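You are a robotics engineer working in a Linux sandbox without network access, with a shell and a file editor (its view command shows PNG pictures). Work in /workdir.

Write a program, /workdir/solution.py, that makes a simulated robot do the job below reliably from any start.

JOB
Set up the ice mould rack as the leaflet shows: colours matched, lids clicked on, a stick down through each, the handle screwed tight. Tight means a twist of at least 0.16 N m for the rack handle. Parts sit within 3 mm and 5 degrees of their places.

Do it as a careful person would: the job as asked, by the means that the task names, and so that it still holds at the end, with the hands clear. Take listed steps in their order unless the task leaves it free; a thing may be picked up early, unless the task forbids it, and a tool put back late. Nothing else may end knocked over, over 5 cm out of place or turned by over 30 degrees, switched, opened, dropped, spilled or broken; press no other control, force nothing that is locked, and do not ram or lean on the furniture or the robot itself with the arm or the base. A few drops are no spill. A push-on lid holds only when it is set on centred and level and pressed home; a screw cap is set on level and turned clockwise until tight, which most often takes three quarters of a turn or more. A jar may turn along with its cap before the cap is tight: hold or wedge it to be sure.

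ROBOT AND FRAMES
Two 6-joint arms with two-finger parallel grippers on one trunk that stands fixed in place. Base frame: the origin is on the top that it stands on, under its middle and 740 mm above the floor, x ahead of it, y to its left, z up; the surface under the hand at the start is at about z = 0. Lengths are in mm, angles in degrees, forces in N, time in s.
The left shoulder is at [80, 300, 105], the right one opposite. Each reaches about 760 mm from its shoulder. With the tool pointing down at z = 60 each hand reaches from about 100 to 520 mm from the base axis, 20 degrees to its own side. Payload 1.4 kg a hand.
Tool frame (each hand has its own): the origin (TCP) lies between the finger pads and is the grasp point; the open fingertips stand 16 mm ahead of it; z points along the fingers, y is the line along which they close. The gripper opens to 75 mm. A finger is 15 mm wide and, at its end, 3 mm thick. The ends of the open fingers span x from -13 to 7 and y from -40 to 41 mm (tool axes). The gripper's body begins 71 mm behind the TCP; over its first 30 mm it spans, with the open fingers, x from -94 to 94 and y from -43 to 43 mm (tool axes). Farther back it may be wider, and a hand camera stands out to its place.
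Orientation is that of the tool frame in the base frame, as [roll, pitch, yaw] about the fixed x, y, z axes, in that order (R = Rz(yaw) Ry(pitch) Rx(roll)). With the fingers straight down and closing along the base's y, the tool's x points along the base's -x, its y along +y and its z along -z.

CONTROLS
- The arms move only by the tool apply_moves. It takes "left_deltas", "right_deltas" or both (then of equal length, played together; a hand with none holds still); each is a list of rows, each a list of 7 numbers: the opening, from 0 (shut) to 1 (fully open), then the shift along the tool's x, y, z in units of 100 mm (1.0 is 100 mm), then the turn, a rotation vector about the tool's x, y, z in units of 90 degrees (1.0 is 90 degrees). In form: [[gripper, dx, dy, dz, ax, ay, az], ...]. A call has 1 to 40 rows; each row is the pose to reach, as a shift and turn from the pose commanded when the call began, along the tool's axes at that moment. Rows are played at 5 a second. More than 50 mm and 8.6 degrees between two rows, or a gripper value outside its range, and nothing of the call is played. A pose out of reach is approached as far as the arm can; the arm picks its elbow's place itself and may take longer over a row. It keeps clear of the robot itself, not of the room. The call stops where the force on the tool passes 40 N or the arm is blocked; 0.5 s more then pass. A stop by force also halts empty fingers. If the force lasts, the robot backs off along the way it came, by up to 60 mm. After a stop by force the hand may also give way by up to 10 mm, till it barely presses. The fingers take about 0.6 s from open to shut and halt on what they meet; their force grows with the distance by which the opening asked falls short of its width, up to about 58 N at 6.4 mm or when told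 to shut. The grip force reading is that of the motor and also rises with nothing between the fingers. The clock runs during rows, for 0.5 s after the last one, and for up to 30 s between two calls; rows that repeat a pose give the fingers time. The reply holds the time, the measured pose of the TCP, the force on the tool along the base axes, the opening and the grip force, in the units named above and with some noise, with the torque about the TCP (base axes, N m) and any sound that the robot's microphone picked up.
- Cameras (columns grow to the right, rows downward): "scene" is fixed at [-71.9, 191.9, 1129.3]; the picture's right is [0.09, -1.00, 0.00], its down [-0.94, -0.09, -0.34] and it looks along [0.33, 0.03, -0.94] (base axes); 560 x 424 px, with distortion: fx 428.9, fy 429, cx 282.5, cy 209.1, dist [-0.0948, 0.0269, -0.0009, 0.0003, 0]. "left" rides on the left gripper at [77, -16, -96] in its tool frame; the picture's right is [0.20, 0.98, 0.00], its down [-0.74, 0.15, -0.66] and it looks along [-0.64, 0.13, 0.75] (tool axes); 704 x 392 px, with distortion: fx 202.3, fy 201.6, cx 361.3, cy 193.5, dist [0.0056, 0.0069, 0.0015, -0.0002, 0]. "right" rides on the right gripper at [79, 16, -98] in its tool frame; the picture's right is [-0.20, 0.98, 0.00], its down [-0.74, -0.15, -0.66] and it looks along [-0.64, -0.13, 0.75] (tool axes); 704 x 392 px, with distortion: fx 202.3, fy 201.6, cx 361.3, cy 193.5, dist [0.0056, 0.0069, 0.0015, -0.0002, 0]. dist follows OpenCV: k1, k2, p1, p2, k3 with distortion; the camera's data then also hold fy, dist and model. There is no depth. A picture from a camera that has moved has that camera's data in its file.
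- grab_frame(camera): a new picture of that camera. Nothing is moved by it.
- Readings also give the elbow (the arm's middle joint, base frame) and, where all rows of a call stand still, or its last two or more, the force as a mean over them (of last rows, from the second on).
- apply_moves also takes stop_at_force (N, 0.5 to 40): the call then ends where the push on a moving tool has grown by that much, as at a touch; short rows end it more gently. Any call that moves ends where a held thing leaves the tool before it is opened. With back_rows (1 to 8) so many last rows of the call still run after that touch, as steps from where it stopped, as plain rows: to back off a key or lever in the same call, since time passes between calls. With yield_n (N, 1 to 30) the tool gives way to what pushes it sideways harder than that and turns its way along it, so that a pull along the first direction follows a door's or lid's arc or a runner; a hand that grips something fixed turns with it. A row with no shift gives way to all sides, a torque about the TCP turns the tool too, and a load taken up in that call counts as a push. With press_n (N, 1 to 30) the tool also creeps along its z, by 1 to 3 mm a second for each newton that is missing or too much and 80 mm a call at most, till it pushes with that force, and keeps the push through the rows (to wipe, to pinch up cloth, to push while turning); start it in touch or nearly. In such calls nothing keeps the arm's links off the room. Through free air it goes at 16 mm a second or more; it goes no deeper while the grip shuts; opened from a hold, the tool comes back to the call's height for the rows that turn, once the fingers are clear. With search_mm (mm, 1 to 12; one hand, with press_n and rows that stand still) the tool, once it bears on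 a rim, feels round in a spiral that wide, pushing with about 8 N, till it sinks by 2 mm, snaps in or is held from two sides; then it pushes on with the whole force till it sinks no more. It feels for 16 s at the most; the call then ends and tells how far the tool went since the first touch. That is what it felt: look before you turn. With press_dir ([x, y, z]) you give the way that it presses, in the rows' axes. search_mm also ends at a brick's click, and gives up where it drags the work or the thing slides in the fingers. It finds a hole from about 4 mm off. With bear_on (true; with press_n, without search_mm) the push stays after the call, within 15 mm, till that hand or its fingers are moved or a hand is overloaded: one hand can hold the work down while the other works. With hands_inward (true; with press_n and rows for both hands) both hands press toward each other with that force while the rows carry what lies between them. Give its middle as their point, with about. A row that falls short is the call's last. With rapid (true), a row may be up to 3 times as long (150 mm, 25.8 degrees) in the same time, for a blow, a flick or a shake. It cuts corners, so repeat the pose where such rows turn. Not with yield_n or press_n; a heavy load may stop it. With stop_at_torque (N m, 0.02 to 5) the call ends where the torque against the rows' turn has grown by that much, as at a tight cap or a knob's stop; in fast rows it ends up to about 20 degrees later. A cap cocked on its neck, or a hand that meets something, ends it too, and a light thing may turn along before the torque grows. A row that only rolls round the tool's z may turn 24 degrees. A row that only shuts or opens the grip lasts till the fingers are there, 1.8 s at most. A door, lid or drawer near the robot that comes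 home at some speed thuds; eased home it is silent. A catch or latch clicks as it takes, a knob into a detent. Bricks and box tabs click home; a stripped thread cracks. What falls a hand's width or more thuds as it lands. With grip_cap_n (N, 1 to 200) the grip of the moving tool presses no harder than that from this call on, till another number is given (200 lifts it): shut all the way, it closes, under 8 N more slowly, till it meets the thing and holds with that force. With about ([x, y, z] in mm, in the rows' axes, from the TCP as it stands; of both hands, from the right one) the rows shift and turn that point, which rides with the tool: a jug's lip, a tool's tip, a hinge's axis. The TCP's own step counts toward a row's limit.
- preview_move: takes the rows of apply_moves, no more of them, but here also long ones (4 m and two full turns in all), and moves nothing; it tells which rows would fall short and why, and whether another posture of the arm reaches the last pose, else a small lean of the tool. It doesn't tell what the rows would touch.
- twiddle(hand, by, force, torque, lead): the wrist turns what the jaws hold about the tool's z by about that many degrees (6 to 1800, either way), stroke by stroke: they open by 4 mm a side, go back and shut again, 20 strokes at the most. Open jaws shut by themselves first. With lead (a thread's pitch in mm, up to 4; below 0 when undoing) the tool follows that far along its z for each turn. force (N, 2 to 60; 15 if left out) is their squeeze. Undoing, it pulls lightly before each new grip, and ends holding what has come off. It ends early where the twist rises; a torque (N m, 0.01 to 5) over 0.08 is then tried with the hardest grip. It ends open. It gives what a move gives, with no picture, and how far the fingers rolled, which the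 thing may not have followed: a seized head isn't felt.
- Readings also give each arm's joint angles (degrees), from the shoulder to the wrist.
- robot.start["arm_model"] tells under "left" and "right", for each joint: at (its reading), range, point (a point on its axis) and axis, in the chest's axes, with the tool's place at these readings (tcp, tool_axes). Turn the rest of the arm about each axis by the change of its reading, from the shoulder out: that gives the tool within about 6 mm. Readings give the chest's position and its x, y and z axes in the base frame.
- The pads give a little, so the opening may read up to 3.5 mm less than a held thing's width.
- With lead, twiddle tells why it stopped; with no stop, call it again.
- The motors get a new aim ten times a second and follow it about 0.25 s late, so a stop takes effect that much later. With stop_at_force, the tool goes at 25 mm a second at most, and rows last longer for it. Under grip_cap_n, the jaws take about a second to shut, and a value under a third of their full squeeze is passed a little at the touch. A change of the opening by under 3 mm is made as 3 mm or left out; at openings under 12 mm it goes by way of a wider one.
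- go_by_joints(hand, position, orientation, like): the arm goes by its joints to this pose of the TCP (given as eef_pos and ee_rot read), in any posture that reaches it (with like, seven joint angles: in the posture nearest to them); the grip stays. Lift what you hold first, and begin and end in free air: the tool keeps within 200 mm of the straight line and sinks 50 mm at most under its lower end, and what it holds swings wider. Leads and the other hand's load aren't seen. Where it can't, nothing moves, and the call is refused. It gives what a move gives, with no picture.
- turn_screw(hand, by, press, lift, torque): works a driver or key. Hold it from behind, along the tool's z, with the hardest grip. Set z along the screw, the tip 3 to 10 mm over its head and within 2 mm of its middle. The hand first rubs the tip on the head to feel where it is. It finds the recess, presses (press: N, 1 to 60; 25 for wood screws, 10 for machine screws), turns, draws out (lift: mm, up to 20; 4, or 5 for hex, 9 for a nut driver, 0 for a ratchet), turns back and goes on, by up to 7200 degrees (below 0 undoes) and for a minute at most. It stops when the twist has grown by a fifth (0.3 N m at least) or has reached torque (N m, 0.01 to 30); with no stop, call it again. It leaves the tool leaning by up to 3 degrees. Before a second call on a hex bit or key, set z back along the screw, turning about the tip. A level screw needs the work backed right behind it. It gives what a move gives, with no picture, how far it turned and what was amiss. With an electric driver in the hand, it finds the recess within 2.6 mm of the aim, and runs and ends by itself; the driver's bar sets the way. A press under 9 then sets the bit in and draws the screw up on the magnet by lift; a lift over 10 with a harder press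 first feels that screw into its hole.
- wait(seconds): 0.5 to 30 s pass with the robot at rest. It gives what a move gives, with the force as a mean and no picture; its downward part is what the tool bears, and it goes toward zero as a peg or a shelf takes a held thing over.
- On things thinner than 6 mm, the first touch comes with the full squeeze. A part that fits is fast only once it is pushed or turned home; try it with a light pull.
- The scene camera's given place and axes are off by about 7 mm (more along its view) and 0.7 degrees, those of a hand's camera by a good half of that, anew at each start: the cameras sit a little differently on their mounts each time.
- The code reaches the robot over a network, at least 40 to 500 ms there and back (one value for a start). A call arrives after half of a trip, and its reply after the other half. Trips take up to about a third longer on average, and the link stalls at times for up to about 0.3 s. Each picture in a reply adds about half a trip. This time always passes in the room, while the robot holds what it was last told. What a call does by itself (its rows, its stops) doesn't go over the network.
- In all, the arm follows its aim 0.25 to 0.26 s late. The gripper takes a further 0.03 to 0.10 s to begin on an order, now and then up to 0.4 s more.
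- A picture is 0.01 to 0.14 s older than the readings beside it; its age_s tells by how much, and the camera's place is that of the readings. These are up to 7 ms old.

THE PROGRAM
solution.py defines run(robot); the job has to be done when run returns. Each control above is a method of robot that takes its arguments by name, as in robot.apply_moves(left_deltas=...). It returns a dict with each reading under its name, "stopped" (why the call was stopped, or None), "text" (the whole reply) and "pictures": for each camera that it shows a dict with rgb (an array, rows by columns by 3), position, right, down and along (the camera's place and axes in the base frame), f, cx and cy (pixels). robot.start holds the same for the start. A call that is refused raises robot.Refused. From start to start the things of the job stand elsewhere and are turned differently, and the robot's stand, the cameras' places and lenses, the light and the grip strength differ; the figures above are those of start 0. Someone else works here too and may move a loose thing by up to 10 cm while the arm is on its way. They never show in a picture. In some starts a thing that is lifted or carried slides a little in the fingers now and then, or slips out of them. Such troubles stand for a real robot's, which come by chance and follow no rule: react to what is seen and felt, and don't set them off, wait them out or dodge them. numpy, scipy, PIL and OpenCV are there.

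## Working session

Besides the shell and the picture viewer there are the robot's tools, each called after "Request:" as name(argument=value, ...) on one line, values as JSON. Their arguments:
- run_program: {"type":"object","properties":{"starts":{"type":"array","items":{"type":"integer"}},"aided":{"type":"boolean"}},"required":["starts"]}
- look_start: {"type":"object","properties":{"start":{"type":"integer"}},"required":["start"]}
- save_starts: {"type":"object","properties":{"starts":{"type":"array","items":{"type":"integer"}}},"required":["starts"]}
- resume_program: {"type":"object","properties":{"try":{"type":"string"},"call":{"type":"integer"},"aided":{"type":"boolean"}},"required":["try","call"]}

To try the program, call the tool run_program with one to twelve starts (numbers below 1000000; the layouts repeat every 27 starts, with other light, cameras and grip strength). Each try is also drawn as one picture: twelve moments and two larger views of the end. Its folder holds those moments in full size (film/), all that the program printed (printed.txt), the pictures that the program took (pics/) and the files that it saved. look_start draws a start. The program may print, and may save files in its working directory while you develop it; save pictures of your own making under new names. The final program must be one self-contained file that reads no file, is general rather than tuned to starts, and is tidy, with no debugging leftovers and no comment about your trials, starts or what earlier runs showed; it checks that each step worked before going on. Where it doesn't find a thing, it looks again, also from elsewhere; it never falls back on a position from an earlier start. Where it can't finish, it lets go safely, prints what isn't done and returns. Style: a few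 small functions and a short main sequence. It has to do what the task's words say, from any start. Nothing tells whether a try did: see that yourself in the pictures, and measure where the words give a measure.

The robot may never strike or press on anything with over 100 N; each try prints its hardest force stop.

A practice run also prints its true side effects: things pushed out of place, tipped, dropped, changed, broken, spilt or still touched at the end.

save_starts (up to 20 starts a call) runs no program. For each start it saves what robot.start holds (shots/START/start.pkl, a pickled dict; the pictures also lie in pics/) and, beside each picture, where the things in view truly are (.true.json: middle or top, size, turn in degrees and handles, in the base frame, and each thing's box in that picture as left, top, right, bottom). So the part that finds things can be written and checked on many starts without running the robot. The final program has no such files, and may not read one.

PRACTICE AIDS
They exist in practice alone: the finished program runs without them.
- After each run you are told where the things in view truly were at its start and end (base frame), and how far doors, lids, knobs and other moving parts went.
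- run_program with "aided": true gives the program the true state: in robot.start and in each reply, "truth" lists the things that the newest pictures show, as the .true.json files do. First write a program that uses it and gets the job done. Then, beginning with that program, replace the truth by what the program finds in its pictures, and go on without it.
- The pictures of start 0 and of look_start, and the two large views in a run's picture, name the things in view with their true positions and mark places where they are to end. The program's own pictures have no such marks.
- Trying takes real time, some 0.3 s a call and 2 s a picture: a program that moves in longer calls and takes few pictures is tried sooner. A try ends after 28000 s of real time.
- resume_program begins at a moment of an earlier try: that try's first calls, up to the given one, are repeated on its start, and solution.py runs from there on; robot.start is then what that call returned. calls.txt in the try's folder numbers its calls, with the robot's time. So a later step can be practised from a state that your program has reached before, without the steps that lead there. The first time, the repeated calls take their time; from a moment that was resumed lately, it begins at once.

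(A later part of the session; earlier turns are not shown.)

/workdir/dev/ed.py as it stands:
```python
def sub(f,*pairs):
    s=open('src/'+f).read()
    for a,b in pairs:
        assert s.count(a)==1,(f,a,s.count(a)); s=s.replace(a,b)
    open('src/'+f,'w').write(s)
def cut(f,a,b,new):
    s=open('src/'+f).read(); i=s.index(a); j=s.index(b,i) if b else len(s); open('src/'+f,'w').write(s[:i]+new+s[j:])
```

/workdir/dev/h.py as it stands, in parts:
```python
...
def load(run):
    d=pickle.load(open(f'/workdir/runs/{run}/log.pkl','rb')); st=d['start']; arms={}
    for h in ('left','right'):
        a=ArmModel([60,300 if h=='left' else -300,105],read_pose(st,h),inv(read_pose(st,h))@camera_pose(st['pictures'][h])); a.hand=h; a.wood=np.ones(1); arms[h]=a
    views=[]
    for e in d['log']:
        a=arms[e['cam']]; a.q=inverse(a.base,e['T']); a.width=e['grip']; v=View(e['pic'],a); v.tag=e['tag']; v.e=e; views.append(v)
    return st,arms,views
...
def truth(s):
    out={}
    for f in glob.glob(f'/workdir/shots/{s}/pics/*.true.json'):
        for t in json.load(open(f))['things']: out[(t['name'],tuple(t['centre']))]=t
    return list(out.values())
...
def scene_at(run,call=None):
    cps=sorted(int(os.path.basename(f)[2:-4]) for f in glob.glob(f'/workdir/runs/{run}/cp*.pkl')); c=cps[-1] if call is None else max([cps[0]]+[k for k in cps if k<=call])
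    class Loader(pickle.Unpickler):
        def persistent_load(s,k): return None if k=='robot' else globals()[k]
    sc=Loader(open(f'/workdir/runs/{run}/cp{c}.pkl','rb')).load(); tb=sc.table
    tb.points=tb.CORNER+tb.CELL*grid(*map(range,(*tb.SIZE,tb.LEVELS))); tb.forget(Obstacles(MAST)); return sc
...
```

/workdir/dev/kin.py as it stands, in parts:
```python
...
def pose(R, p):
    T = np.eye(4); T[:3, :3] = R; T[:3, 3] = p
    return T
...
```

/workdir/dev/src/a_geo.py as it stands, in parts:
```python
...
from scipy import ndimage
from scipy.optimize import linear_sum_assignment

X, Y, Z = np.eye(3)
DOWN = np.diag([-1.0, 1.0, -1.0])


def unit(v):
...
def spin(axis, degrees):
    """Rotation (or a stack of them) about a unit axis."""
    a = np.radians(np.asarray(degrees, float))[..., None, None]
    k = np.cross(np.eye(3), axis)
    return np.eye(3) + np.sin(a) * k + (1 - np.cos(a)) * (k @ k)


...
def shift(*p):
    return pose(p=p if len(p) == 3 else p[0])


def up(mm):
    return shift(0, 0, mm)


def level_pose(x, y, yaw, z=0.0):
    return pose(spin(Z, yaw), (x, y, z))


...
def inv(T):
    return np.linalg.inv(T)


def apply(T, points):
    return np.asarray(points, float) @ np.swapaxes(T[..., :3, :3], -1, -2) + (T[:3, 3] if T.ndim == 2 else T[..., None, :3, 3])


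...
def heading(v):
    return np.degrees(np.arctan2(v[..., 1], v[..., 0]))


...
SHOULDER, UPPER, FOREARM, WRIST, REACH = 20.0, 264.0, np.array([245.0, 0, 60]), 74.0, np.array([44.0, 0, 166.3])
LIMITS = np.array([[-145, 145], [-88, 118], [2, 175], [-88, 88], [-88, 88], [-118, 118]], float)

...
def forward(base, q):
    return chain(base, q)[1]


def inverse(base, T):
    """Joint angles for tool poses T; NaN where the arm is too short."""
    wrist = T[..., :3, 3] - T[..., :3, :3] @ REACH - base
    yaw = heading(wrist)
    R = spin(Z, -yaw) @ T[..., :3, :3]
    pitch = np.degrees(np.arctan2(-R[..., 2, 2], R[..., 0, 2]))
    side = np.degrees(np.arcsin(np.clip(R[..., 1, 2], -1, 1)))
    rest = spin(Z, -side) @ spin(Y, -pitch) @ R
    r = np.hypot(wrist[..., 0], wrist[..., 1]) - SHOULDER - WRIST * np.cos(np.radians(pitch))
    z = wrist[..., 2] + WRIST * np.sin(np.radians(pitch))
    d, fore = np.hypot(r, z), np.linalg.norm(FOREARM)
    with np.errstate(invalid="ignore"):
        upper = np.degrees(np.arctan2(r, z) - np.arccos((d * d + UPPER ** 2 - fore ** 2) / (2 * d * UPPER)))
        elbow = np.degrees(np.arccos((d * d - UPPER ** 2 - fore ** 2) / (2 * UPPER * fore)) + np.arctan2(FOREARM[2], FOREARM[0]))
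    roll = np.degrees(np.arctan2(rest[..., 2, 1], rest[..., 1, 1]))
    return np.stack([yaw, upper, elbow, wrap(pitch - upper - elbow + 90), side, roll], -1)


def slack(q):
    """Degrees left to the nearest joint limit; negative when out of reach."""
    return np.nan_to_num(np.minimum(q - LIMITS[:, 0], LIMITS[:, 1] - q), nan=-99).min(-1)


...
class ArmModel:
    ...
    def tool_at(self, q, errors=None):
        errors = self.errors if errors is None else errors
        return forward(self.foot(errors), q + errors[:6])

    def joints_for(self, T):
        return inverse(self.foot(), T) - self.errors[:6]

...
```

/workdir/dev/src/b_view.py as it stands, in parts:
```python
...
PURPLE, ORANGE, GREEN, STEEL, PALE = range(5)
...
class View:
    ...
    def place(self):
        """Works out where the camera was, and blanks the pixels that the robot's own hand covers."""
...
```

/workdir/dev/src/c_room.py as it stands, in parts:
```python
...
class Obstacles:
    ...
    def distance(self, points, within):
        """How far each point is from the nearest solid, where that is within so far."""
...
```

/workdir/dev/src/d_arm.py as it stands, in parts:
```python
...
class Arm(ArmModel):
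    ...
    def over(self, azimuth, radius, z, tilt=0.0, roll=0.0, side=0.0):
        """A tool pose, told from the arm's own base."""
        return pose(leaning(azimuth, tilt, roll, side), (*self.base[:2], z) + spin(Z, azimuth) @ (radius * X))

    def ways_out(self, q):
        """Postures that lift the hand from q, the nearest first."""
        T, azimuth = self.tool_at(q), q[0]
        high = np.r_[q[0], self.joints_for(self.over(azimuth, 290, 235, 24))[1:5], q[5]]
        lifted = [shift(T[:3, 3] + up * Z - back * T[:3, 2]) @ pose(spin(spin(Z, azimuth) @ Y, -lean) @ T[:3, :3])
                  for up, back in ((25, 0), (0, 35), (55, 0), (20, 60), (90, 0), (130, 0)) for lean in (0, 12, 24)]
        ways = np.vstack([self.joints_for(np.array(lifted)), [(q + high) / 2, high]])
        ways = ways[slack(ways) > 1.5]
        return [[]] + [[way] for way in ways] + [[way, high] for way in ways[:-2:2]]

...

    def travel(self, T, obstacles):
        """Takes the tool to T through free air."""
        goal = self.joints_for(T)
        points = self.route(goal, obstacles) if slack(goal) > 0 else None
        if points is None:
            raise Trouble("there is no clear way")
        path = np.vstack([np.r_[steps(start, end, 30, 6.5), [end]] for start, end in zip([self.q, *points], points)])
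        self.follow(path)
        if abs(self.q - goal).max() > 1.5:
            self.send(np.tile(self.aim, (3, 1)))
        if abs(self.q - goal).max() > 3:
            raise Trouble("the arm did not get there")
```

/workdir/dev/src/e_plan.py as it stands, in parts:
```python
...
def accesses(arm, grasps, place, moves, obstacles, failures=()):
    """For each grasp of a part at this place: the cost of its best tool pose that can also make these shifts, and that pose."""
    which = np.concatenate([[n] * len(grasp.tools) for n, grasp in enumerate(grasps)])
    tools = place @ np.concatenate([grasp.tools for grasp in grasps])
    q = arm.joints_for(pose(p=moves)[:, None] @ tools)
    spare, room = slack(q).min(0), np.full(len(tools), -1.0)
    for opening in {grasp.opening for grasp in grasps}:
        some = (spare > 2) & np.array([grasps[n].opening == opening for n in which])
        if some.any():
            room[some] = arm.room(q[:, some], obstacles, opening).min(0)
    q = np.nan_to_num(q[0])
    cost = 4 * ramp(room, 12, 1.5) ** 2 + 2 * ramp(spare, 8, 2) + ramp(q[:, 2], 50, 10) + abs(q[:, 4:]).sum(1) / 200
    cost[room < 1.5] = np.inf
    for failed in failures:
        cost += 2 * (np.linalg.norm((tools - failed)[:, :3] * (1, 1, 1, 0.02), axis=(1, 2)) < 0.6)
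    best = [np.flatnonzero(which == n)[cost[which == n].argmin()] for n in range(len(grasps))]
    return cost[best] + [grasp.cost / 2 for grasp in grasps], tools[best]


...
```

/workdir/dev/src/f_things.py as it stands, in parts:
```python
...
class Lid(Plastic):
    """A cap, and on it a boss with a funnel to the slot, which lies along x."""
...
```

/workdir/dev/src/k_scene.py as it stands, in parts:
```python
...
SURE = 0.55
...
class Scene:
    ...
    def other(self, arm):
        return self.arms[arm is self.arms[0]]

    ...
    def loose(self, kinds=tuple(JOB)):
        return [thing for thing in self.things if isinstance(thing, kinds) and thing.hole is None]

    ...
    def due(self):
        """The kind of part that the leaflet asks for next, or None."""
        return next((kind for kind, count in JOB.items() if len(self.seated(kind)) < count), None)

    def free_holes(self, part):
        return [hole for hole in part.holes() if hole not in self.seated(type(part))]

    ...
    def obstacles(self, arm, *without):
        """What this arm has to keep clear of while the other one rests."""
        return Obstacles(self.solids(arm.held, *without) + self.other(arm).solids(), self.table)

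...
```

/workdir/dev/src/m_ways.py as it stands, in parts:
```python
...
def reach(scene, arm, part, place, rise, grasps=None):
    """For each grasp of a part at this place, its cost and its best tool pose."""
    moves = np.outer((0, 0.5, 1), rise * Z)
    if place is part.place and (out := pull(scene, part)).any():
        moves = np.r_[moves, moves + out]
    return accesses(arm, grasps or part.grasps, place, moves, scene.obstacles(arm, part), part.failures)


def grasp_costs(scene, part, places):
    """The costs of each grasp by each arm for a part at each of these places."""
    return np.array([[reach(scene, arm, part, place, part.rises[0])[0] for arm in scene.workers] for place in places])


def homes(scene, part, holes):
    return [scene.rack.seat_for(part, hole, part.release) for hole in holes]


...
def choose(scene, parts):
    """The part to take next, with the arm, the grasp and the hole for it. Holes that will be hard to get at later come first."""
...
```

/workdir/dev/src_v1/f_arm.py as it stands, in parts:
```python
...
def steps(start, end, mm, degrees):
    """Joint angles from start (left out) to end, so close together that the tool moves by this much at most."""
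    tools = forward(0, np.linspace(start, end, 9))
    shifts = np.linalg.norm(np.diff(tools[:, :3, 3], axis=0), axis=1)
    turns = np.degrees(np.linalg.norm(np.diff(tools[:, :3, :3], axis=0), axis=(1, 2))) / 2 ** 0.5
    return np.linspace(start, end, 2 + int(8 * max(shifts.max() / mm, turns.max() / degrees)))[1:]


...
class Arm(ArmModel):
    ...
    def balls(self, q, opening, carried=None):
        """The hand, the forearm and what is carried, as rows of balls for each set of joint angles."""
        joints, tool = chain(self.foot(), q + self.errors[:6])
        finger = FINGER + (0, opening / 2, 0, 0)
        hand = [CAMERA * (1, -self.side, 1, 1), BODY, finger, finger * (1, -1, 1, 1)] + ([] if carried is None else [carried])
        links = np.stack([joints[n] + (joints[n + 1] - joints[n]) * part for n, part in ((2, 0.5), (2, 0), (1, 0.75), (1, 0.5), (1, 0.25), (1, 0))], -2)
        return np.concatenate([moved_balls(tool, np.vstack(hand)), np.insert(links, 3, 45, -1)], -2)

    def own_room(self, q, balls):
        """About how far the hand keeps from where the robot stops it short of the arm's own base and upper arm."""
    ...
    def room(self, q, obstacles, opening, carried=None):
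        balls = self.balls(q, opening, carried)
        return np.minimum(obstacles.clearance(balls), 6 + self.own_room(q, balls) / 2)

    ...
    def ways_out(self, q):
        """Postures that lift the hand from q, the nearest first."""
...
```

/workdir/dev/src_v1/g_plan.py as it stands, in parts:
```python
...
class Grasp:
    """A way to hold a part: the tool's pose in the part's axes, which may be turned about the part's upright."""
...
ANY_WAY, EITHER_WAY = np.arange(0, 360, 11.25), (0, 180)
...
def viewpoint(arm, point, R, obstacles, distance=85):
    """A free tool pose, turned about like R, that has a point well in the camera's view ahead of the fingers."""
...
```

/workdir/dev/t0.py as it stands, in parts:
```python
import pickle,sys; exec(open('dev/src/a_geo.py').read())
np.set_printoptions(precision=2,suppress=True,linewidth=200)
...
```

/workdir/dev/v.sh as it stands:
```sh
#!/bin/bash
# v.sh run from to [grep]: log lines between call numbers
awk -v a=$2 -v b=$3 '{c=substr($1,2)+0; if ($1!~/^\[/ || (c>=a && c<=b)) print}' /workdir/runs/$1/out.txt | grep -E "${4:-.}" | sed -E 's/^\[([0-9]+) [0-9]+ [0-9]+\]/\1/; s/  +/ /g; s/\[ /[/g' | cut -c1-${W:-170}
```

```bash
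cd /workdir/dev
cat h.py t32.py ed.py; python3 -c "
import json;d=json.load(open('/workdir/shots/2/pics/'+sorted(__import__('os').listdir('/workdir/shots/2/pics'))[-1])) if 0 else None"; ls ../shots/2 ../shots/2/pics; head -c 1200 ../shots/2/pics/*scene.true.json
```

```text
"""offline harness"""
import pickle,sys,glob,json,time,os
for f in sorted(glob.glob('/workdir/dev/src/[a-w]_*.py')): exec(compile(open(f).read(),f,'exec'))
np.set_printoptions(precision=2,suppress=True,linewidth=200)
def read_pose(o,h):
    r,p,y=o[h+'_ee_rot']; return pose(spin(Z,y)@spin(Y,p)@spin(X,r),o[h+'_eef_pos'])
def load(run):
    d=pickle.load(open(f'/workdir/runs/{run}/log.pkl','rb')); st=d['start']; arms={}
    for h in ('left','right'):
        a=ArmModel([60,300 if h=='left' else -300,105],read_pose(st,h),inv(read_pose(st,h))@camera_pose(st['pictures'][h])); a.hand=h; a.wood=np.ones(1); arms[h]=a
    views=[]
    for e in d['log']:
        a=arms[e['cam']]; a.q=inverse(a.base,e['T']); a.width=e['grip']; v=View(e['pic'],a); v.tag=e['tag']; v.e=e; views.append(v)
    return st,arms,views
def show(ims,out='/workdir/dev/a.png',cols=2,sc=1,flip=False):
    ims=[cv2.resize(np.ascontiguousarray(i[::-1,::-1] if flip else i),None,fx=sc,fy=sc,interpolation=cv2.INTER_CUBIC if sc>1 else cv2.INTER_AREA) for i in ims]
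    H=max(i.shape[0] for i in ims);W=max(i.shape[1] for i in ims); o=np.zeros((-(-len(ims)//cols)*H,cols*W,3),np.uint8)
    for k,i in enumerate(ims): o[k//cols*H:k//cols*H+i.shape[0],k%cols*W:k%cols*W+i.shape[1]]=i
    cv2.imwrite(out,o[...,::-1])
def big(v,sc): return cv2.resize(v.pixels[...,:3].copy(),None,fx=sc,fy=sc,interpolation=cv2.INTER_CUBIC)
def dots(im,uv,c=(255,255,0),sc=1,r=0):
    for p in np.reshape(uv,(-1,2)):
        if np.isfinite(p).all() and abs(p).max()<5000: cv2.circle(im,tuple(np.int32(np.round((p+.5)*sc-.5)).tolist()),r,c,-1)
RUNS7=[f'007_start{s}' for s in (1,2,3,6,8,11,14,15,16,17,21,24)]
def truth(s):
    out={}
    for f in glob.glob(f'/workdir/shots/{s}/pics/*.true.json'):
        for t in json.load(open(f))['things']: out[(t['name'],tuple(t['centre']))]=t
    return list(out.values())
def loaded(run):
    st,arms,V=load(run); E,rack=pickle.load(open(f'/workdir/runs/{run}/cal.pkl','rb'))
    for h,a in arms.items(): a.errors=E[h]
    for v in V: v.place()
    return st,arms,V,rack
def state(run):
    d=pickle.load(open(f'/workdir/runs/{run}/state.pkl','rb')); arms={}
    for h in ('left','right'):
        a=Arm.__new__(Arm); a.held=None; a.__dict__.update(d['arms'][h]); arms[h]=a
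    files=[f for f in sorted(glob.glob(f'/workdir/runs/{run}/pics/*.png'),key=lambda f:int(os.path.basename(f).split('_')[0])) if 'scene' not in f and not os.path.basename(f).startswith('000')]
    files=files[len(files)-len(d['views']):]; V=[]
    for e,f in zip(d['views'],files):
        a=arms[e['hand']]; assert e['hand'] in f; q,w=a.q,a.width; a.q,a.width=e['q'],e['width']
        v=View(dict(rgb=cv2.imread(f)[...,::-1].copy(),f=e['focal'][0],fy=e['focal'][1],cx=e['centre'][0],cy=e['centre'][1],dist=e['dist']),a); v.e=e; v.call=e['call']; V.append(v); a.q,a.width=q,w
    return d,arms,V
def log(*a): pass
import copy as _copy
def scene_at(run,call=None):
    cps=sorted(int(os.path.basename(f)[2:-4]) for f in glob.glob(f'/workdir/runs/{run}/cp*.pkl')); c=cps[-1] if call is None else max([cps[0]]+[k for k in cps if k<=call])
    class Loader(pickle.Unpickler):
        def persistent_load(s,k): return None if k=='robot' else globals()[k]
    sc=Loader(open(f'/workdir/runs/{run}/cp{c}.pkl','rb')).load(); tb=sc.table
    tb.points=tb.CORNER+tb.CELL*grid(*map(range,(*tb.SIZE,tb.LEVELS))); tb.forget(Obstacles(MAST)); return sc
def entries(run):
    out=[]
    with open(f'/workdir/runs/{run}/views.pkl','rb') as f:
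        while True:
            try: out.append(pickle.load(f))
            except EOFError: break
    files=[f for f in sorted(glob.glob(f'/workdir/runs/{run}/pics/*.png'),key=lambda f:int(os.path.basename(f).split('_')[0])) if 'scene' not in f and not os.path.basename(f).startswith('000')]
    files=files[len(files)-len(out):]
    for e,f in zip(out,files): assert e['hand'] in f; e['file']=f
    return out
def view_of(sc,e):
    a=sc.arms[e['hand']=='right']; q,w=a.q,a.width; a.q,a.width=e['q'],e['width']
    v=View(dict(rgb=cv2.imread(e['file'])[...,::-1].copy(),f=e['focal'][0],fy=e['focal'][1],cx=e['centre'][0],cy=e['centre'][1],dist=e['dist']),a); v.e=e; v.call=e['call']; a.q,a.width=q,w
    if e['held']: v.part=globals()[e['held'][0]](v.tool@e['held'][2],e['held'][1]); v.grip=e['held'][2]
    else: v.part=None
    return v
def views_at(run,*calls):
    sc=scene_at(run,calls[0]); return sc,[view_of(sc,e) for e in entries(run) if e['call'] in calls]
def overlay(v,things,sc=3,box=None,marks=True):
    im=big(v,sc)
    for t in things:
        for m,step in t.edges(v,t.place,3):
            if not len(m): continue
            hid=t.hidden(v,apply(t.place,m[:,:3])); dots(im,v.project(apply(t.place,m[~hid,:3])),(0,255,255),sc,1)
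            if marks: dots(im,m[(step>9)&~hid,3:5],(255,0,0),sc,1)
    if box is not None:
        c=np.nan_to_num(v.project(box[0]),nan=200); w,h=box[1:]; x=int(np.clip(c[0]-w/2,0,704-w)); y=int(np.clip(c[1]-h/2,0,392-h)); im=im[y*sc:(y+h)*sc,x*sc:(x+w)*sc]
    return im
from h import *
def log(*a): pass
d=pickle.load(open('/workdir/runs/010_start0/state.pkl','rb'))
class FakeTable:
    def __init__(s,rack): s.rack=rack
    def distance(s,p): return np.full(p.shape[:-1],99.)
    def spots(s,known,radius):
        P=grid(range(40,480,60),range(-500,700,60),[0]).reshape(-1,3); r=known.distance(P+10*Z,90); return [P[k] for k in np.argsort(-r,kind='stable') if r[k]>radius+15][::3]
def make(s):
    sc=Scene.__new__(Scene); sc.arms=[]
    for h in ('left','right'):
        a=Arm.__new__(Arm); a.held=None; a.__dict__.update(d['arms'][h]); a.errors=np.zeros(15); a.rest=a.joints_for(a.over(50 if h=='left' else -25,290,230,23)); a.q=a.rest.copy(); sc.arms.append(a)
    sc.workers=sc.arms; T=truth(s); r=[t for t in T if 'rack' in t['name']][0]
    sc.rack=Rack(level_pose(*r['centre'][:2],r['yaw']+90)); sc.table=FakeTable(sc.rack)
    sc.fixed=MAST+[(sc.rack.place@pose(spin(Y,13),(222,0,0)),(8,210,0,0,0,330))]; sc.things=[sc.rack]
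    st=np.array([t['centre'] for t in T if 'stick' in t['name']]); y=(st[:,1].min()+90) if s!=6 else st[:,1].min()+90
    sc.holder=Holder(level_pose(st[0,0],y,90,8),PALE); sc.things+=[sc.holder]+[Stick(sc.holder.place@shift(k*X),PALE) for k in Holder.slots]
    for t in T:
        w=t['name'].split()
        if w[0] in ('purple','orange','green'):
            c=['purple','orange','green'].index(w[0])
            if w[-1]=='lid': sc.things.append(Lid(level_pose(*t['centre'][:2],t['yaw'],t['centre'][2]-12.5),c))
            else: sc.things.append(Mould.lying(c,np.array(t['centre'])+2*Z*(t['tilt']<5),t['yaw'],t['tilt']))
    return sc
if __name__=='__main__':
  for s in map(int,sys.argv[1:]):
    sc=make(s); out=[]; t0=time.time()
    for kind in (Mould,Lid,Stick):
        for it in range(12):
            parts=[p for p in sc.loose(kind) if sc.free_holes(p)]
            if not parts: break
            way=choose(sc,parts)
            if way is None: out.append('NOWAY'+str([p.middle.round().tolist() for p in parts])); break
            p,a,g,hole=way; c,tool=reach(sc,a,p,p.place,p.rises[0],[g]); tool=tool[0]; a.opening=g.opening; a.width=g.opening
            r=''
            for b in sc.arms:
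                if b is not a: b.q=b.rest.copy()
            try: viewpoint(a,p.middle,tool[:3,:3],sc.obstacles(a))
            except Trouble: r+='V'
            goal=a.joints_for(up(p.rises[0])@tool)
            if a.route(goal,sc.obstacles(a)) is None: r+='R'
            a.q=goal; a.held=p; a.grip=inv(tool)@p.place; a.width=g.width; a.opening=0
            hole,t2=destination(sc,a,hole); c2=reach(sc,a,p,t2@a.grip,p.rises[hole is not None],[Grasp(inv(a.grip),[0],0,a.width+16)])[0]
            goal=a.joints_for(up(p.rises[hole is not None])@t2)
            if slack(goal)<0: r+='U'
            elif a.route(goal,sc.obstacles(a)) is None: r+='r'
            a.q=np.nan_to_num(goal); a.held=None; p.hole=hole; p.place=up(p.seat-p.release)@t2@a.grip if hole is not None else t2@a.grip
            lean=np.degrees(np.arccos(-inv(a.grip)[2,2]))
            out.append(f'{a.hand[0]}{"-" if hole is None else hole}:{lean:.0f}/{c[0]+c2[0]:.0f}{r}')
        out.append('|')
        for h in range(6):
            if h not in sc.seated(kind): p=kind(sc.rack.seat_for(None,h,kind.seat),PALE if kind is Stick else h//2); p.hole=h; sc.things.append(p)
    print(s,f'{time.time()-t0:.0f}s',' '.join(out),flush=True)
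def sub(f,*pairs):
    s=open('src/'+f).read()
    for a,b in pairs:
        assert s.count(a)==1,(f,a,s.count(a)); s=s.replace(a,b)
    open('src/'+f,'w').write(s)
def cut(f,a,b,new):
    s=open('src/'+f).read(); i=s.index(a); j=s.index(b,i) if b else len(s); open('src/'+f,'w').write(s[:i]+new+s[j:])
../shots/2:
pics
start.pkl

../shots/2/pics:
000_left.json
000_left.png
000_left.true.json
000_right.json
000_right.png
000_right.true.json
000_scene.json
000_scene.png
000_scene.true.json
{"time_s": 0.0, "things": [{"name": "ice mould rack", "centre": [281.0, 260.0, 31.0], "size": [236.0, 166.0, 62.0], "yaw": -90.0, "tilt": 0, "foot_top_z": [0.0, 62.0], "box": [221, 168, 329, 255]}, {"name": "purple ice mould", "centre": [323.0, 515.0, 43.0], "size": [49.0, 49.0, 70.0], "yaw": -90.0, "tilt": 0, "foot_top_z": [8.0, 78.0], "box": [155, 201, 180, 225]}, {"name": "lolly stick", "centre": [395.0, 75.0, 65.0], "size": [10.0, 2.0, 114.0], "yaw": -90.0, "tilt": 0, "foot_top_z": [8.0, 122.0], "box": [333, 138, 342, 153]}, {"name": "purple ice mould", "centre": [239.0, 434.0, 43.0], "size": [49.0, 49.0, 70.0], "yaw": -26.0, "tilt": 0, "foot_top_z": [8.0, 78.0], "box": [195, 228, 216, 250]}, {"name": "lolly stick", "centre": [395.0, 39.0, 65.0], "size": [10.0, 2.0, 114.0], "yaw": -90.0, "tilt": 0, "foot_top_z": [8.0, 122.0], "box": [347, 135, 356, 151]}, {"name": "orange ice mould", "centre": [416.0, 609.0, 43.0], "size": [49.0, 49.0, 70.0], "yaw": 105.0, "tilt": 0, "foot_top_z": [8.0, 78.0], "box": [112, 173, 137, 198]}, {"name": "lolly stick", "centre": [395.0, 3.0, 65.0], "size": [10.0, 2.0, 114.0], "yaw": -90.0, "tilt": 0, "foot_top_z": [8.0, 122.0], "box": [361, 132, 371,
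```

```bash
cd /workdir/dev; for s in 112 115 118; do echo == $s; W=200 ./v.sh 026_start$s 0 2000 | tail -$([ $s = 118 ] && echo 45 || echo 14) | grep -v "^[0-9]* \(rack\|under\|lowered\|press\|in hand\)"; done; tail -30 ../runs/026_start113/out.txt | cut -c1-200
```

```text
== 112
306 >> apply_moves None heard: snap
311 PLACED green lid 5 [-0.6 -1.1 1.9 0.1 0.1 -0. ] 0.76
311 choose purple lid [104.2 -133.6 11.2] 5.54 left 6 1
311 TROUBLE there is no clear way
311 choose purple lid [104.2 -133.6 11.2] 5.54 left 6 1
311 TROUBLE there is no clear way
311 choose purple lid [104.2 -133.6 11.2] 5.54 left 6 1
311 TROUBLE there is no clear way
311 choose purple lid [104.2 -133.6 11.2] 5.54 left 6 1
311 TROUBLE there is no clear way
311 choose purple lid [104.2 -133.6 11.2] 5.54 left 6 1
311 TROUBLE there is no clear way
312 GAVE UP
== 115
184 PLACED green mould 5 [-0.2 0.8 0.6 -0.5 0.1 0. ] 1.00
184 choose purple mould [576.6 426.1 35.6] 0.67 left 3 0
184 TROUBLE there is no clear way
184 choose purple mould [576.6 426.1 35.6] 0.67 left 3 0
184 TROUBLE there is no clear way
184 choose purple mould [576.6 426.1 35.6] 0.67 left 3 0
184 TROUBLE there is no clear way
184 choose purple mould [576.6 426.1 35.6] 0.67 left 3 0
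184 TROUBLE there is no clear way
184 choose purple mould [576.6 426.1 35.6] 0.67 left 3 0
184 TROUBLE there is no clear way
185 GAVE UP
== 118
347 shut 11.50 11.50 [1.1 -1.8 0.4 0.7 0.2 -0.1] [0.4 0.7 3.5]
350 deliver orange lid None [86.7 9.8 117.1 51.5 -2.2 -0.6]
354 touch down orange lid [70. 560. 0.] [0.7 0.4 4.2 -0. 0.3 -0.1] [0.1 0. 6.8]
357 choose orange lid [70. 560. 10.] 0.00 left 8 3
359 check orange lid [69.7 561. 13.3] 0.79 0.94
359 choose orange lid [69.5 560.8 13.6] 0.91 left 8 3
361 hover orange lid [-0.2 0.6 0.1 0.6 0.1 0.3] 0.89
366 shut 11.50 11.50 [-0. -1.1 -1.5 -0.1 0.1 0.1] [0.7 0.9 2.3]
369 deliver orange lid None [86.8 12. 114.9 54.1 -2.3 -0.6]
373 touch down orange lid [70. 560. 0.] [1.2 0.5 4.3 -0. 0.1 -0. ] [-0.4 2. 5.8]
376 choose orange lid [70. 560. 10.] 0.00 left 8 3
378 check orange lid [69.6 562.1 12.7] 1.09 0.86
378 choose orange lid [69.4 561.9 13.1] 1.13 left 8 3
380 hover orange lid [-0.2 0.1 0.7 0.4 0.3 -0. ] 0.89
383 shut 11.50 11.50 [-0.5 -0.6 -1.6 0.3 -0.1 -0. ] [0.2 -1.3 2.1]
386 deliver orange lid 3 [-45.7 1.9 109.8 71.6 -0.9 46.3]
391 TROUBLE the orange lid did not go in
392 recover 11.50 11.50
394 deliver orange lid 3 [-46.1 1.5 110.2 71.1 -0.2 45.8]
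399 TROUBLE the orange lid did not go in
400 recover 11.50 11.50
402 deliver orange lid 3 [-46.5 1.3 110.5 70.8 0.3 45.5]
409 TROUBLE the orange lid did not go in
410 recover 11.50 11.50
413 >> apply_moves stopped in row 4 (left hand): the held thing left the tool; the commanded pose is now the measured one stopped in row 4 (left hand): the held thing left the tool; the commanded pose
414 GAVE UP
[71 141 7] Traceback (most recent call last):
  File "solution.py", line 1909, in run
    survey(scene); brief(scene); log('leaflet', apply(inv(scene.rack.place), scene.fixed[-1][0][:3, 3]))
    ~~~~~~^^^^^^^
  File "solution.py", line 1365, in survey
    if (found := calibrate(scene, arm, own, rack)) is not None:
                 ~~~~~~~~~^^^^^^^^^^^^^^^^^^^^^^^
  File "solution.py", line 1351, in calibrate
    fresh = scene.views_from(arm, poses_facing(arm, apply(rack, Rack.centre * Z), scene.obstacles(arm), 8, attempt))
  File "solution.py", line 1240, in views_from
    views.append(arm.look())
                 ~~~~~~~~^^
  File "solution.py", line 1876, in look
    v = _look(self); v.call = CALLS[0]
  File "solution.py", line 505, in look
    return View(self.robot.grab_frame(camera=self.hand)["pictures"][self.hand], self)
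  File "solution.py", line 249, in __init__
    self.place()
    ~~~~~~~~~~^^
  File "solution.py", line 262, in place
    cv2.fillConvexPoly(mask, cv2.convexHull(np.int32(uv[np.isfinite(uv[:, 0])])), 0)
    ~~~~~~~~~~~~~~~~~~^^^^^^^^^^^^^^^^^^^^^^^^^^^^^^^^^^^^^^^^^^^^^^^^^^^^^^^^^^^^^^
cv2.error: OpenCV(4.12.0) /io/opencv/modules/imgproc/src/drawing.cpp:2404: error: (-215:Assertion failed) points.checkVector(2, CV_32S) >= 0 in function 'fillConvexPoly'
```

```bash
cd /workdir/dev; tail -3 ../runs/026_start113/calls.txt | cut -c1-300; cat > t50.py <<'E'
from h import *
def why(sc,arm,part,tool,opening,rise):
    q=arm.joints_for(pose(p=np.outer((0,.5,1),rise*Z))@tool)
    ob=sc.obstacles(arm,part); b=arm.balls(np.nan_to_num(q),opening)
    d=ob.distance(b[...,:3],70)-b[...,3]; cl=sc.table.distance(b[...,:3])-b[...,3]
    k=np.unravel_index(d.argmin(),d.shape)
    print('  slack',slack(q),'room',arm.room(np.nan_to_num(q),ob,opening),'own',arm.own_room(np.nan_to_num(q),opening),'ball',k,b[k],'clutter',cl.min(),'q',q[0])
for run,call in (('026_start114',355),('026_start111',293),('026_start118',360)):
    sc=scene_at(run,call); print(run)
    part,arm,g,hole=choose(sc,[p for p in sc.loose(Lid) if p.score>SURE]); print(part,part.middle,arm.hand,hole,g.opening,g.width)
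    home=homes(sc,part,[hole])[0]
    c,t=reach(sc,arm,part,home,part.rises[1],[g]); print(c); 
    for T in home@g.tools: why(sc,arm,part,T,g.opening,26)
    tool=reach(sc,arm,part,part.place,25,[g])[1][0]; grip=inv(tool)@part.place
    for dz in (0,1.5,3):
        gg=up(dz)@grip
        print(dz,[reach(sc,arm,part,home,26,[Grasp(inv(gg),EITHER_WAY,11.5,o)])[0] for o in (27.5,20)])
E
python3 t50.py; W=200 ./v.sh 026_start114 351 368
```

```text
69 136.3 s grab_frame
70 140.6 s apply_moves
71 140.9 s grab_frame
026_start114
orange lid [ 100.58 -550.91   12.6 ] right 3 31.5 11.5
[3.88]
  slack [13.72 10.82  7.88] room [ 1.96 14.96 27.96] own [134.77 132.94 130.79] ball (np.int64(0), np.int64(26)) [223.6  -54.54  81.09   1.5 ] clutter 52.95630140987001 q [ 57.48  17.81  90.75  74.28  -0.5  -36.99]
  slack [-14.48 -14.48 -14.48] room [ 1.96 14.96 27.96] own [169.48 175.23 176.21] ball (np.int64(0), np.int64(91)) [223.71 -56.54  81.09   1.5 ] clutter 40.55385138137417 q [ 46.96   3.5  107.82  71.52  -0.5  132.48]
0 [array([3.88]), array([3.86])]
1.5 [array([2.98]), array([2.97])]
3 [array([2.25]), array([2.24])]
026_start111
orange lid [259.81 470.86  16.66] left 2 31.5 11.5
[3.22]
  slack [7.32 7.32 7.32] room [ 2.99 15.99 28.99] own [186.41 187.8  189.15] ball (np.int64(0), np.int64(91)) [355.15 155.89  80.31   1.5 ] clutter 51.9803902718557 q [ -20.65    2.48  108.07   66.23   -2.3  -110.68]
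  slack [20.61 17.69 14.74] room [ 3. 16. 29.] own [167.1  166.78 166.22] ball (np.int64(0), np.int64(26)) [355.17 153.89  80.31   1.5 ] clutter 65.75836902790226 q [-35.33  11.63  97.76  67.39  -2.3   54.64]
0 [array([3.22]), array([3.22])]
1.5 [array([2.33]), array([2.32])]
3 [array([1.59]), array([1.59])]
026_start118
orange lid [ 69.49 560.84  13.62] left 3 31.5 11.5
[3.22]
  slack [2.04 2.04 2.04] room [ 2.95 15.95 28.95] own [110.71 115.01 119.35] ball (np.int64(0), np.int64(26)) [229.18 144.6   81.32   1.5 ] clutter 40.55385138137417 q [ -27.96  -11.15  121.47   71.72   -2.65 -115.96]
  slack [17.52 14.55 11.59] room [ 2.95 15.95 28.95] own [110.71 112.78 114.7 ] ball (np.int64(0), np.int64(91)) [229.2  142.6   81.32   1.5 ] clutter 41.10433579144299 q [-44.52   0.65 110.92  70.48  -2.65  47.49]
0 [array([3.21]), array([3.2])]
1.5 [array([2.31]), array([2.3])]
3 [array([1.57]), array([1.56])]
351 choose orange lid [100. -550. 10.] 0.00 right 8 3
353 check orange lid [100.5 -551.1 12.1] 1.16 0.89
353 choose orange lid [100.6 -550.9 12.6] 0.86 right 8 3
355 hover orange lid [0.9 -0.5 1.1 -0.6 -0.1 -0.8] 0.78
360 shut 11.60 11.50 [1.1 0.7 -1.4 -0.5 0.1 -0. ] [0.2 -2.7 3.5]
363 rack [0.2 -0.2 -0.3 0. 0. 0.1] 0.99
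363 in hand [-0.5 0.6 -0.9 -0.5 0.8 0.1] 0.92
363 deliver orange lid None [-78.5 9.8 117. 55.3 -1.1 10. ]
367 touch down orange lid [100. -550. -0.] [0.4 0.3 3.1 -0.1 -0. -0.1] [-0.3 -1.2 8.6]
```

```bash
cd /workdir/dev; cat > t51.py <<'E'
from h import *
for run in ('026_start112','026_start115'):
    sc=scene_at(run); print(run,'rack',sc.rack.place[:2,3],'holder',sc.holder.place[:2,3],'leaflet',sc.fixed[-1][0][:3,3],heading(sc.fixed[-1][0][:3,0]))
    part,arm,g,hole=choose(sc,[p for p in sc.loose(sc.due()) if p.score>SURE and sc.free_holes(p)]); print(part,part.middle,arm.hand,hole,g.opening,g.width)
    c,t=reach(sc,arm,part,part.place,part.rises[0],[g]); arm.opening=g.opening
    ob=sc.obstacles(arm); T=viewpoint(arm,apply(part.place,part.focus*Z),t[0][:3,:3],ob)
    goal=arm.joints_for(T); print(c,'grasp q',arm.joints_for(t[0]),'view',T[:3,3],goal,arm.room(goal[None],ob,g.opening),'from',arm.q,arm.room(arm.q[None],ob,g.opening), 'other',sc.other(arm).q-sc.other(arm).rest)
    print([ (np.round(w[0]).tolist(),int(arm.room(steps(goal,w[0],14,6),ob,g.opening).min())) for w in arm.ways_out(goal)[1:] if len(w)==1])
sc=scene_at('026_start110'); print('rack',sc.rack.place[:2,3],'holder',sc.holder.place[:2,3],'leaflet',sc.fixed[-1][0][:3,3],heading(sc.fixed[-1][0][:3,0]))
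p=Lid(level_pose(528,-32,20,0),GREEN); sc.things=[t for t in sc.things if not (isinstance(t,Lid) and t.hole is None)]+[p]
print([(str(t),t.hole) for t in sc.things if isinstance(t,Lid)])
for yaw in range(0,180,20):
    p.place=level_pose(528,-32,yaw,0)
    print(yaw,grasp_costs(sc,p,[p.place])[0].round(0).tolist())
print([(t['name'],t['centre'],t['yaw'],t['tilt']) for t in truth(2) if 'lid' in t['name']])
E
python3 t51.py
```

```text
026_start112 rack [289.92 198.34] holder [393. -65.] leaflet [514.41 190.05  -1.8 ] 2.0
purple lid [ 104.22 -133.63   11.24] left 1 31.5 11.5
[0.98] grasp q [-83.96  44.13  63.89  72.71   7.29 -82.75] view [ 103.22 -126.57   96.9 ] [-83.65  29.99  71.45  69.25   7.22 -82.44] [30.] from [50.26 -3.13 83.96 76.27 -0.28 -0.04] [30.] other [-0.86 -0.27  0.38 -0.2   0.36 -0.61]
[([-84.0, 31.0, 65.0, 75.0, 7.0, -82.0], 30), ([-84.0, 18.0, 85.0, 56.0, 7.0, -82.0], 30), ([-84.0, 8.0, 102.0, 37.0, 7.0, -82.0], 30), ([-84.0, 30.0, 63.0, 77.0, 7.0, -83.0], 28), ([-84.0, 17.0, 84.0, 58.0, 7.0, -83.0], 27), ([-85.0, 7.0, 101.0, 39.0, 8.0, -83.0], 28), ([-84.0, 33.0, 55.0, 83.0, 7.0, -82.0], 30), ([-84.0, 18.0, 78.0, 63.0, 7.0, -82.0], 30), ([-84.0, 7.0, 96.0, 44.0, 7.0, -82.0], 30), ([-85.0, 18.0, 72.0, 68.0, 8.0, -84.0], 24), ([-85.0, 6.0, 91.0, 49.0, 8.0, -84.0], 24), ([-84.0, 20.0, 67.0, 71.0, 7.0, -82.0], 30), ([-84.0, 8.0, 87.0, 52.0, 7.0, -82.0], 30), ([-84.0, 25.0, 50.0, 83.0, 7.0, -82.0], 30), ([-84.0, 10.0, 75.0, 61.0, 7.0, -82.0], 30), ([-84.0, 13.0, 77.0, 71.0, 4.0, -82.0], 16), ([-84.0, -5.0, 83.0, 74.0, -0.0, -82.0], -46)]
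026_start115 rack [289.07 149.35] holder [ 393. -116.] leaflet [501.7  141.22  -1.8 ] 0.0
purple mould [576.65 426.13  35.64] left 0 66 48
[2.06] grasp q [ 12.43  51.58  43.79  62.31   9.45 -20.74] view [562.89 426.14  98.62] [ 15.66  54.66  30.14  74.75   0.42 -19.27] [18.6] from [49.75 -3.2  83.84 76.67  0.06 -0.13] [30.] other [-0.24 -0.08  0.17 -0.09  0.28  0.06]
[([16.0, 36.0, 61.0, 51.0, 0.0, -19.0], 15), ([16.0, 24.0, 84.0, 27.0, 0.0, -19.0], 10), ([16.0, 33.0, 64.0, 51.0, 0.0, -19.0], 11), ([16.0, 21.0, 86.0, 28.0, 0.0, -19.0], 8), ([16.0, 38.0, 51.0, 59.0, 0.0, -19.0], 14), ([16.0, 24.0, 78.0, 34.0, 0.0, -19.0], 10), ([16.0, 33.0, 53.0, 61.0, 0.0, -19.0], 9), ([16.0, 19.0, 79.0, 37.0, 0.0, -19.0], 9), ([16.0, 45.0, 30.0, 73.0, 0.0, -19.0], 14), ([16.0, 25.0, 68.0, 43.0, 0.0, -19.0], 10), ([16.0, 29.0, 53.0, 54.0, 0.0, -19.0], 12), ([16.0, 25.0, 56.0, 76.0, 1.0, -19.0], 8), ([16.0, -4.0, 83.0, 77.0, 1.0, -19.0], 8)]
rack [282.22 259.33] holder [396. -14.] leaflet [511.19 234.88  -1.8 ] 2.0
[('orange lid', np.int64(3)), ('purple lid', np.int64(0)), ('orange lid', np.int64(2)), ('purple lid', np.int64(1)), ('green lid', np.int64(4)), ('green lid', None)]
0 [[inf, inf, inf, inf, inf, inf, inf, inf, inf, inf, inf, inf, inf, inf, inf, inf], [inf, inf, inf, inf, inf, inf, inf, inf, inf, inf, inf, inf, inf, inf, inf, inf]]
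20 [[inf, inf, inf, inf, inf, inf, inf, inf, inf, inf, inf, inf, inf, inf, inf, inf], [inf, inf, inf, inf, inf, inf, inf, inf, inf, inf, inf, inf, inf, inf, inf, inf]]
40 [[inf, inf, inf, inf, inf, inf, inf, inf, inf, inf, inf, inf, inf, inf, inf, inf], [inf, inf, inf, inf, inf, inf, inf, inf, inf, inf, inf, inf, inf, inf, inf, inf]]
60 [[inf, inf, inf, inf, inf, inf, inf, inf, inf, inf, inf, inf, inf, inf, inf, inf], [4.0, inf, 2.0, inf, inf, inf, inf, inf, inf, inf, inf, inf, inf, inf, inf, inf]]
80 [[inf, inf, inf, inf, inf, inf, inf, inf, inf, inf, inf, inf, inf, inf, inf, inf], [inf, inf, 2.0, inf, inf, inf, inf, inf, inf, inf, inf, inf, inf, inf, inf, inf]]
100 [[inf, inf, inf, inf, inf, inf, inf, inf, inf, inf, inf, inf, inf, inf, inf, inf], [inf, inf, inf, inf, inf, inf, inf, inf, inf, inf, inf, inf, inf, inf, inf, inf]]
120 [[inf, inf, inf, inf, inf, inf, inf, inf, inf, inf, inf, inf, inf, inf, inf, inf], [inf, inf, inf, inf, inf, inf, inf, inf, inf, inf, inf, inf, inf, inf, inf, inf]]
140 [[inf, inf, inf, inf, inf, inf, inf, inf, inf, inf, inf, inf, inf, inf, inf, inf], [inf, inf, inf, 6.0, inf, inf, inf, inf, inf, inf, inf, inf, inf, inf, inf, inf]]
160 [[inf, inf, inf, inf, inf, inf, inf, inf, inf, inf, inf, inf, inf, inf, inf, inf], [inf, inf, inf, 3.0, inf, inf, inf, inf, inf, inf, inf, inf, inf, inf, inf, inf]]
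[('purple mould lid', [215.0, -155.0, 17.0], -54.0, 9), ('purple mould lid', [323.0, -15.0, 21.0], -90.0, 0), ('orange mould lid', [441.0, 108.0, 17.0], -99.0, 9)]
```

```bash
cd /workdir/dev; cp -r src src_v5; cat > /tmp/e.py <<'E'
from ed import *
sub('a_geo.py',
 ("from scipy.optimize import linear_sum_assignment\n","from scipy.optimize import linear_sum_assignment\nfrom scipy.sparse.csgraph import dijkstra\n"),
 ("[-88, 118], [2, 175]","[-88, 118], [20, 175]"),
 ('''    """Joint angles for tool poses T; NaN where the arm is too short."""''','''    """Joint angles for tool poses T. Where the arm is too short, it is stretched beyond the elbow's limit."""'''),
 ('''    with np.errstate(invalid="ignore"):
        upper = np.degrees(np.arctan2(r, z) - np.arccos((d * d + UPPER ** 2 - fore ** 2) / (2 * d * UPPER)))
        elbow = np.degrees(np.arccos((d * d - UPPER ** 2 - fore ** 2) / (2 * UPPER * fore)) + np.arctan2(FOREARM[2], FOREARM[0]))
''','''    upper = np.degrees(np.arctan2(r, z) - np.arccos(np.clip((d * d + UPPER ** 2 - fore ** 2) / (2 * d * UPPER), -1, 1)))
    elbow = np.degrees(np.arccos(np.clip((d * d - UPPER ** 2 - fore ** 2) / (2 * UPPER * fore), -1, 1)) + np.arctan2(FOREARM[2], FOREARM[0]))
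'''),
 ("    return np.nan_to_num(np.minimum(q - LIMITS[:, 0], LIMITS[:, 1] - q), nan=-99).min(-1)","    return np.minimum(q - LIMITS[:, 0], LIMITS[:, 1] - q).min(-1)"))
cut('d_arm.py','    def ways_out(self, q):','    def travel(self','''    def waypoints(self, ends):
        """Postures that lift the hand from both ends of a way, and high ones between them."""
        lifted = [shift(T[:3, 3] + rise * Z - back * T[:3, 2]) @ pose(spin(spin(Z, q[0]) @ Y, -lean) @ T[:3, :3]) for q, T in zip(ends, self.tool_at(ends))
                  for rise, back in ((25, 0), (0, 35), (55, 0), (20, 60), (90, 0), (130, 0)) for lean in (0, 12, 24)]
        high = [np.r_[q[0], self.joints_for(self.over(0, radius, 235, tilt))[1:5], q[5]]
                for q in np.linspace(*ends, 4) for radius, tilt in ((210, 18), (290, 24), (420, 42))]
        return np.vstack([self.joints_for(np.array(lifted)), high])

    def route(self, goal, obstacles, wary):
        """Joint angles to pass on a way to the goal, or None. Where wary, the way keeps well clear of the obstacles; else more ways are tried."""
        carried, opening = self.carried, max(self.width, self.opening)
        ends = np.array([self.q, goal])
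        rooms, places = self.room(ends, obstacles, opening, carried), forward(0, ends)[:, :3, 3]

        def clear(q):
            away = np.linalg.norm(forward(0, q)[:, None, :3, 3] - places, axis=-1)
            needed = (np.minimum(rooms, 6) - 1.5 + (0.08 if wary else 0.04) * away).min(1)
            return self.room(q, obstacles, opening, carried) >= np.minimum(needed, 14 if wary else 8)
        nodes = self.waypoints(ends)
        if not wary:
            nodes = np.r_[nodes, nodes + DICE.normal(0, 8, nodes.shape), nodes + DICE.normal(0, 20, nodes.shape)]
        nodes = np.r_[ends, nodes[(slack(nodes) > 1.5) & clear(nodes)]]
        lengths = np.linalg.norm((nodes[:, None] - nodes) * (1, 1, 1, 0.7, 0.7, 0.4), axis=-1) + 3
        proven = np.zeros(lengths.shape, bool)
        for _ in range(700):
            ahead, path = dijkstra(lengths, indices=1, return_predecessors=True)[1], [0]
            while path[-1] > 1 or len(path) == 1:
                path.append(ahead[path[-1]])
            if path[-1] != 1:
                return None
            for a, b in zip(path, path[1:]):
                q = steps(nodes[a], nodes[b], 14, 6)
                proven[a, b] = proven[a, b] or all(clear(q[n::3]).all() for n in range(min(3, len(q))))
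                if not proven[a, b]:
                    lengths[a, b] = lengths[b, a] = np.inf
                    break
            else:
                return list(nodes[path[1:]])
        return None

''')
sub('d_arm.py',("        points = self.route(goal, obstacles) if slack(goal) > 0 else None\n        if points is None:","        points = slack(goal) > 0 and (self.route(goal, obstacles, True) or self.route(goal, obstacles, False))\n        if not points:"))
sub('a_geo.py',("DOWN = np.diag([-1.0, 1.0, -1.0])\n","DOWN = np.diag([-1.0, 1.0, -1.0])\nDICE = np.random.default_rng(0)\n"))
sub('e_plan.py',("    q = np.nan_to_num(q[0])\n","    q = q[0]\n"))
E
PYTHONPATH=. python3 /tmp/e.py; cat > t51.py <<'E'
from h import *
for run in ('026_start112','026_start115'):
    sc=scene_at(run)
    part,arm,g,hole=choose(sc,[p for p in sc.loose(sc.due()) if p.score>SURE and sc.free_holes(p)]); print(part,part.middle,arm.hand,hole,g.opening,g.width)
    c,t=reach(sc,arm,part,part.place,part.rises[0],[g]); arm.opening=g.opening
    ob=sc.obstacles(arm); T=viewpoint(arm,apply(part.place,part.focus*Z),t[0][:3,:3],ob)
    goal=arm.joints_for(T)
    for wary in (True,False):
        t0=time.time(); r=arm.route(goal,ob,wary); print(wary,time.time()-t0,None if r is None else np.round(r).tolist())
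E
python3 t51.py
```

```text
purple lid [ 104.22 -133.63   11.24] left 1 31.5 11.5
True 0.025284290313720703 [[-84.0, 30.0, 71.0, 69.0, 7.0, -82.0]]
False 0.034041643142700195 [[-84.0, 30.0, 71.0, 69.0, 7.0, -82.0]]
purple mould [576.65 426.13  35.64] left 0 66 48
True 0.017309904098510742 [[16.0, 55.0, 30.0, 75.0, 0.0, -19.0]]
False 0.02435612678527832 [[16.0, 55.0, 30.0, 75.0, 0.0, -19.0]]
```

```bash
cd /workdir/dev; sed -i "s/for run in ('026_start112','026_start115'):/for run,c in (('026_start112',311),('026_start115',184)):/; s/scene_at(run)/scene_at(run,c)/; s/goal=arm.joints_for(T)/goal=arm.joints_for(T); print(arm.q,arm.room(arm.q[None],ob,g.opening))/" t51.py; python3 t51.py
```

```text
purple lid [ 104.22 -133.63   11.24] left 1 31.5 11.5
[-57.93  -5.96  97.03  77.23   3.46  33.79] [30.]
True 0.05441784858703613 [[-67.0, 4.0, 82.0, 48.0, -2.0, -5.0], [-84.0, 30.0, 71.0, 69.0, 7.0, -82.0]]
False 0.05447745323181152 [[-72.0, 26.0, 81.0, 69.0, 15.0, -81.0], [-84.0, 30.0, 71.0, 69.0, 7.0, -82.0]]
purple mould [576.65 426.13  35.64] left 0 66 48
[-52.52   6.13  88.63  75.97   0.96   3.33] [30.]
True 0.648125171661377 None
False 0.39713478088378906 [[9.0, 21.0, 52.0, 64.0, 11.0, -22.0], [16.0, 29.0, 53.0, 54.0, 0.0, -19.0], [16.0, 55.0, 30.0, 75.0, 0.0, -19.0]]
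```

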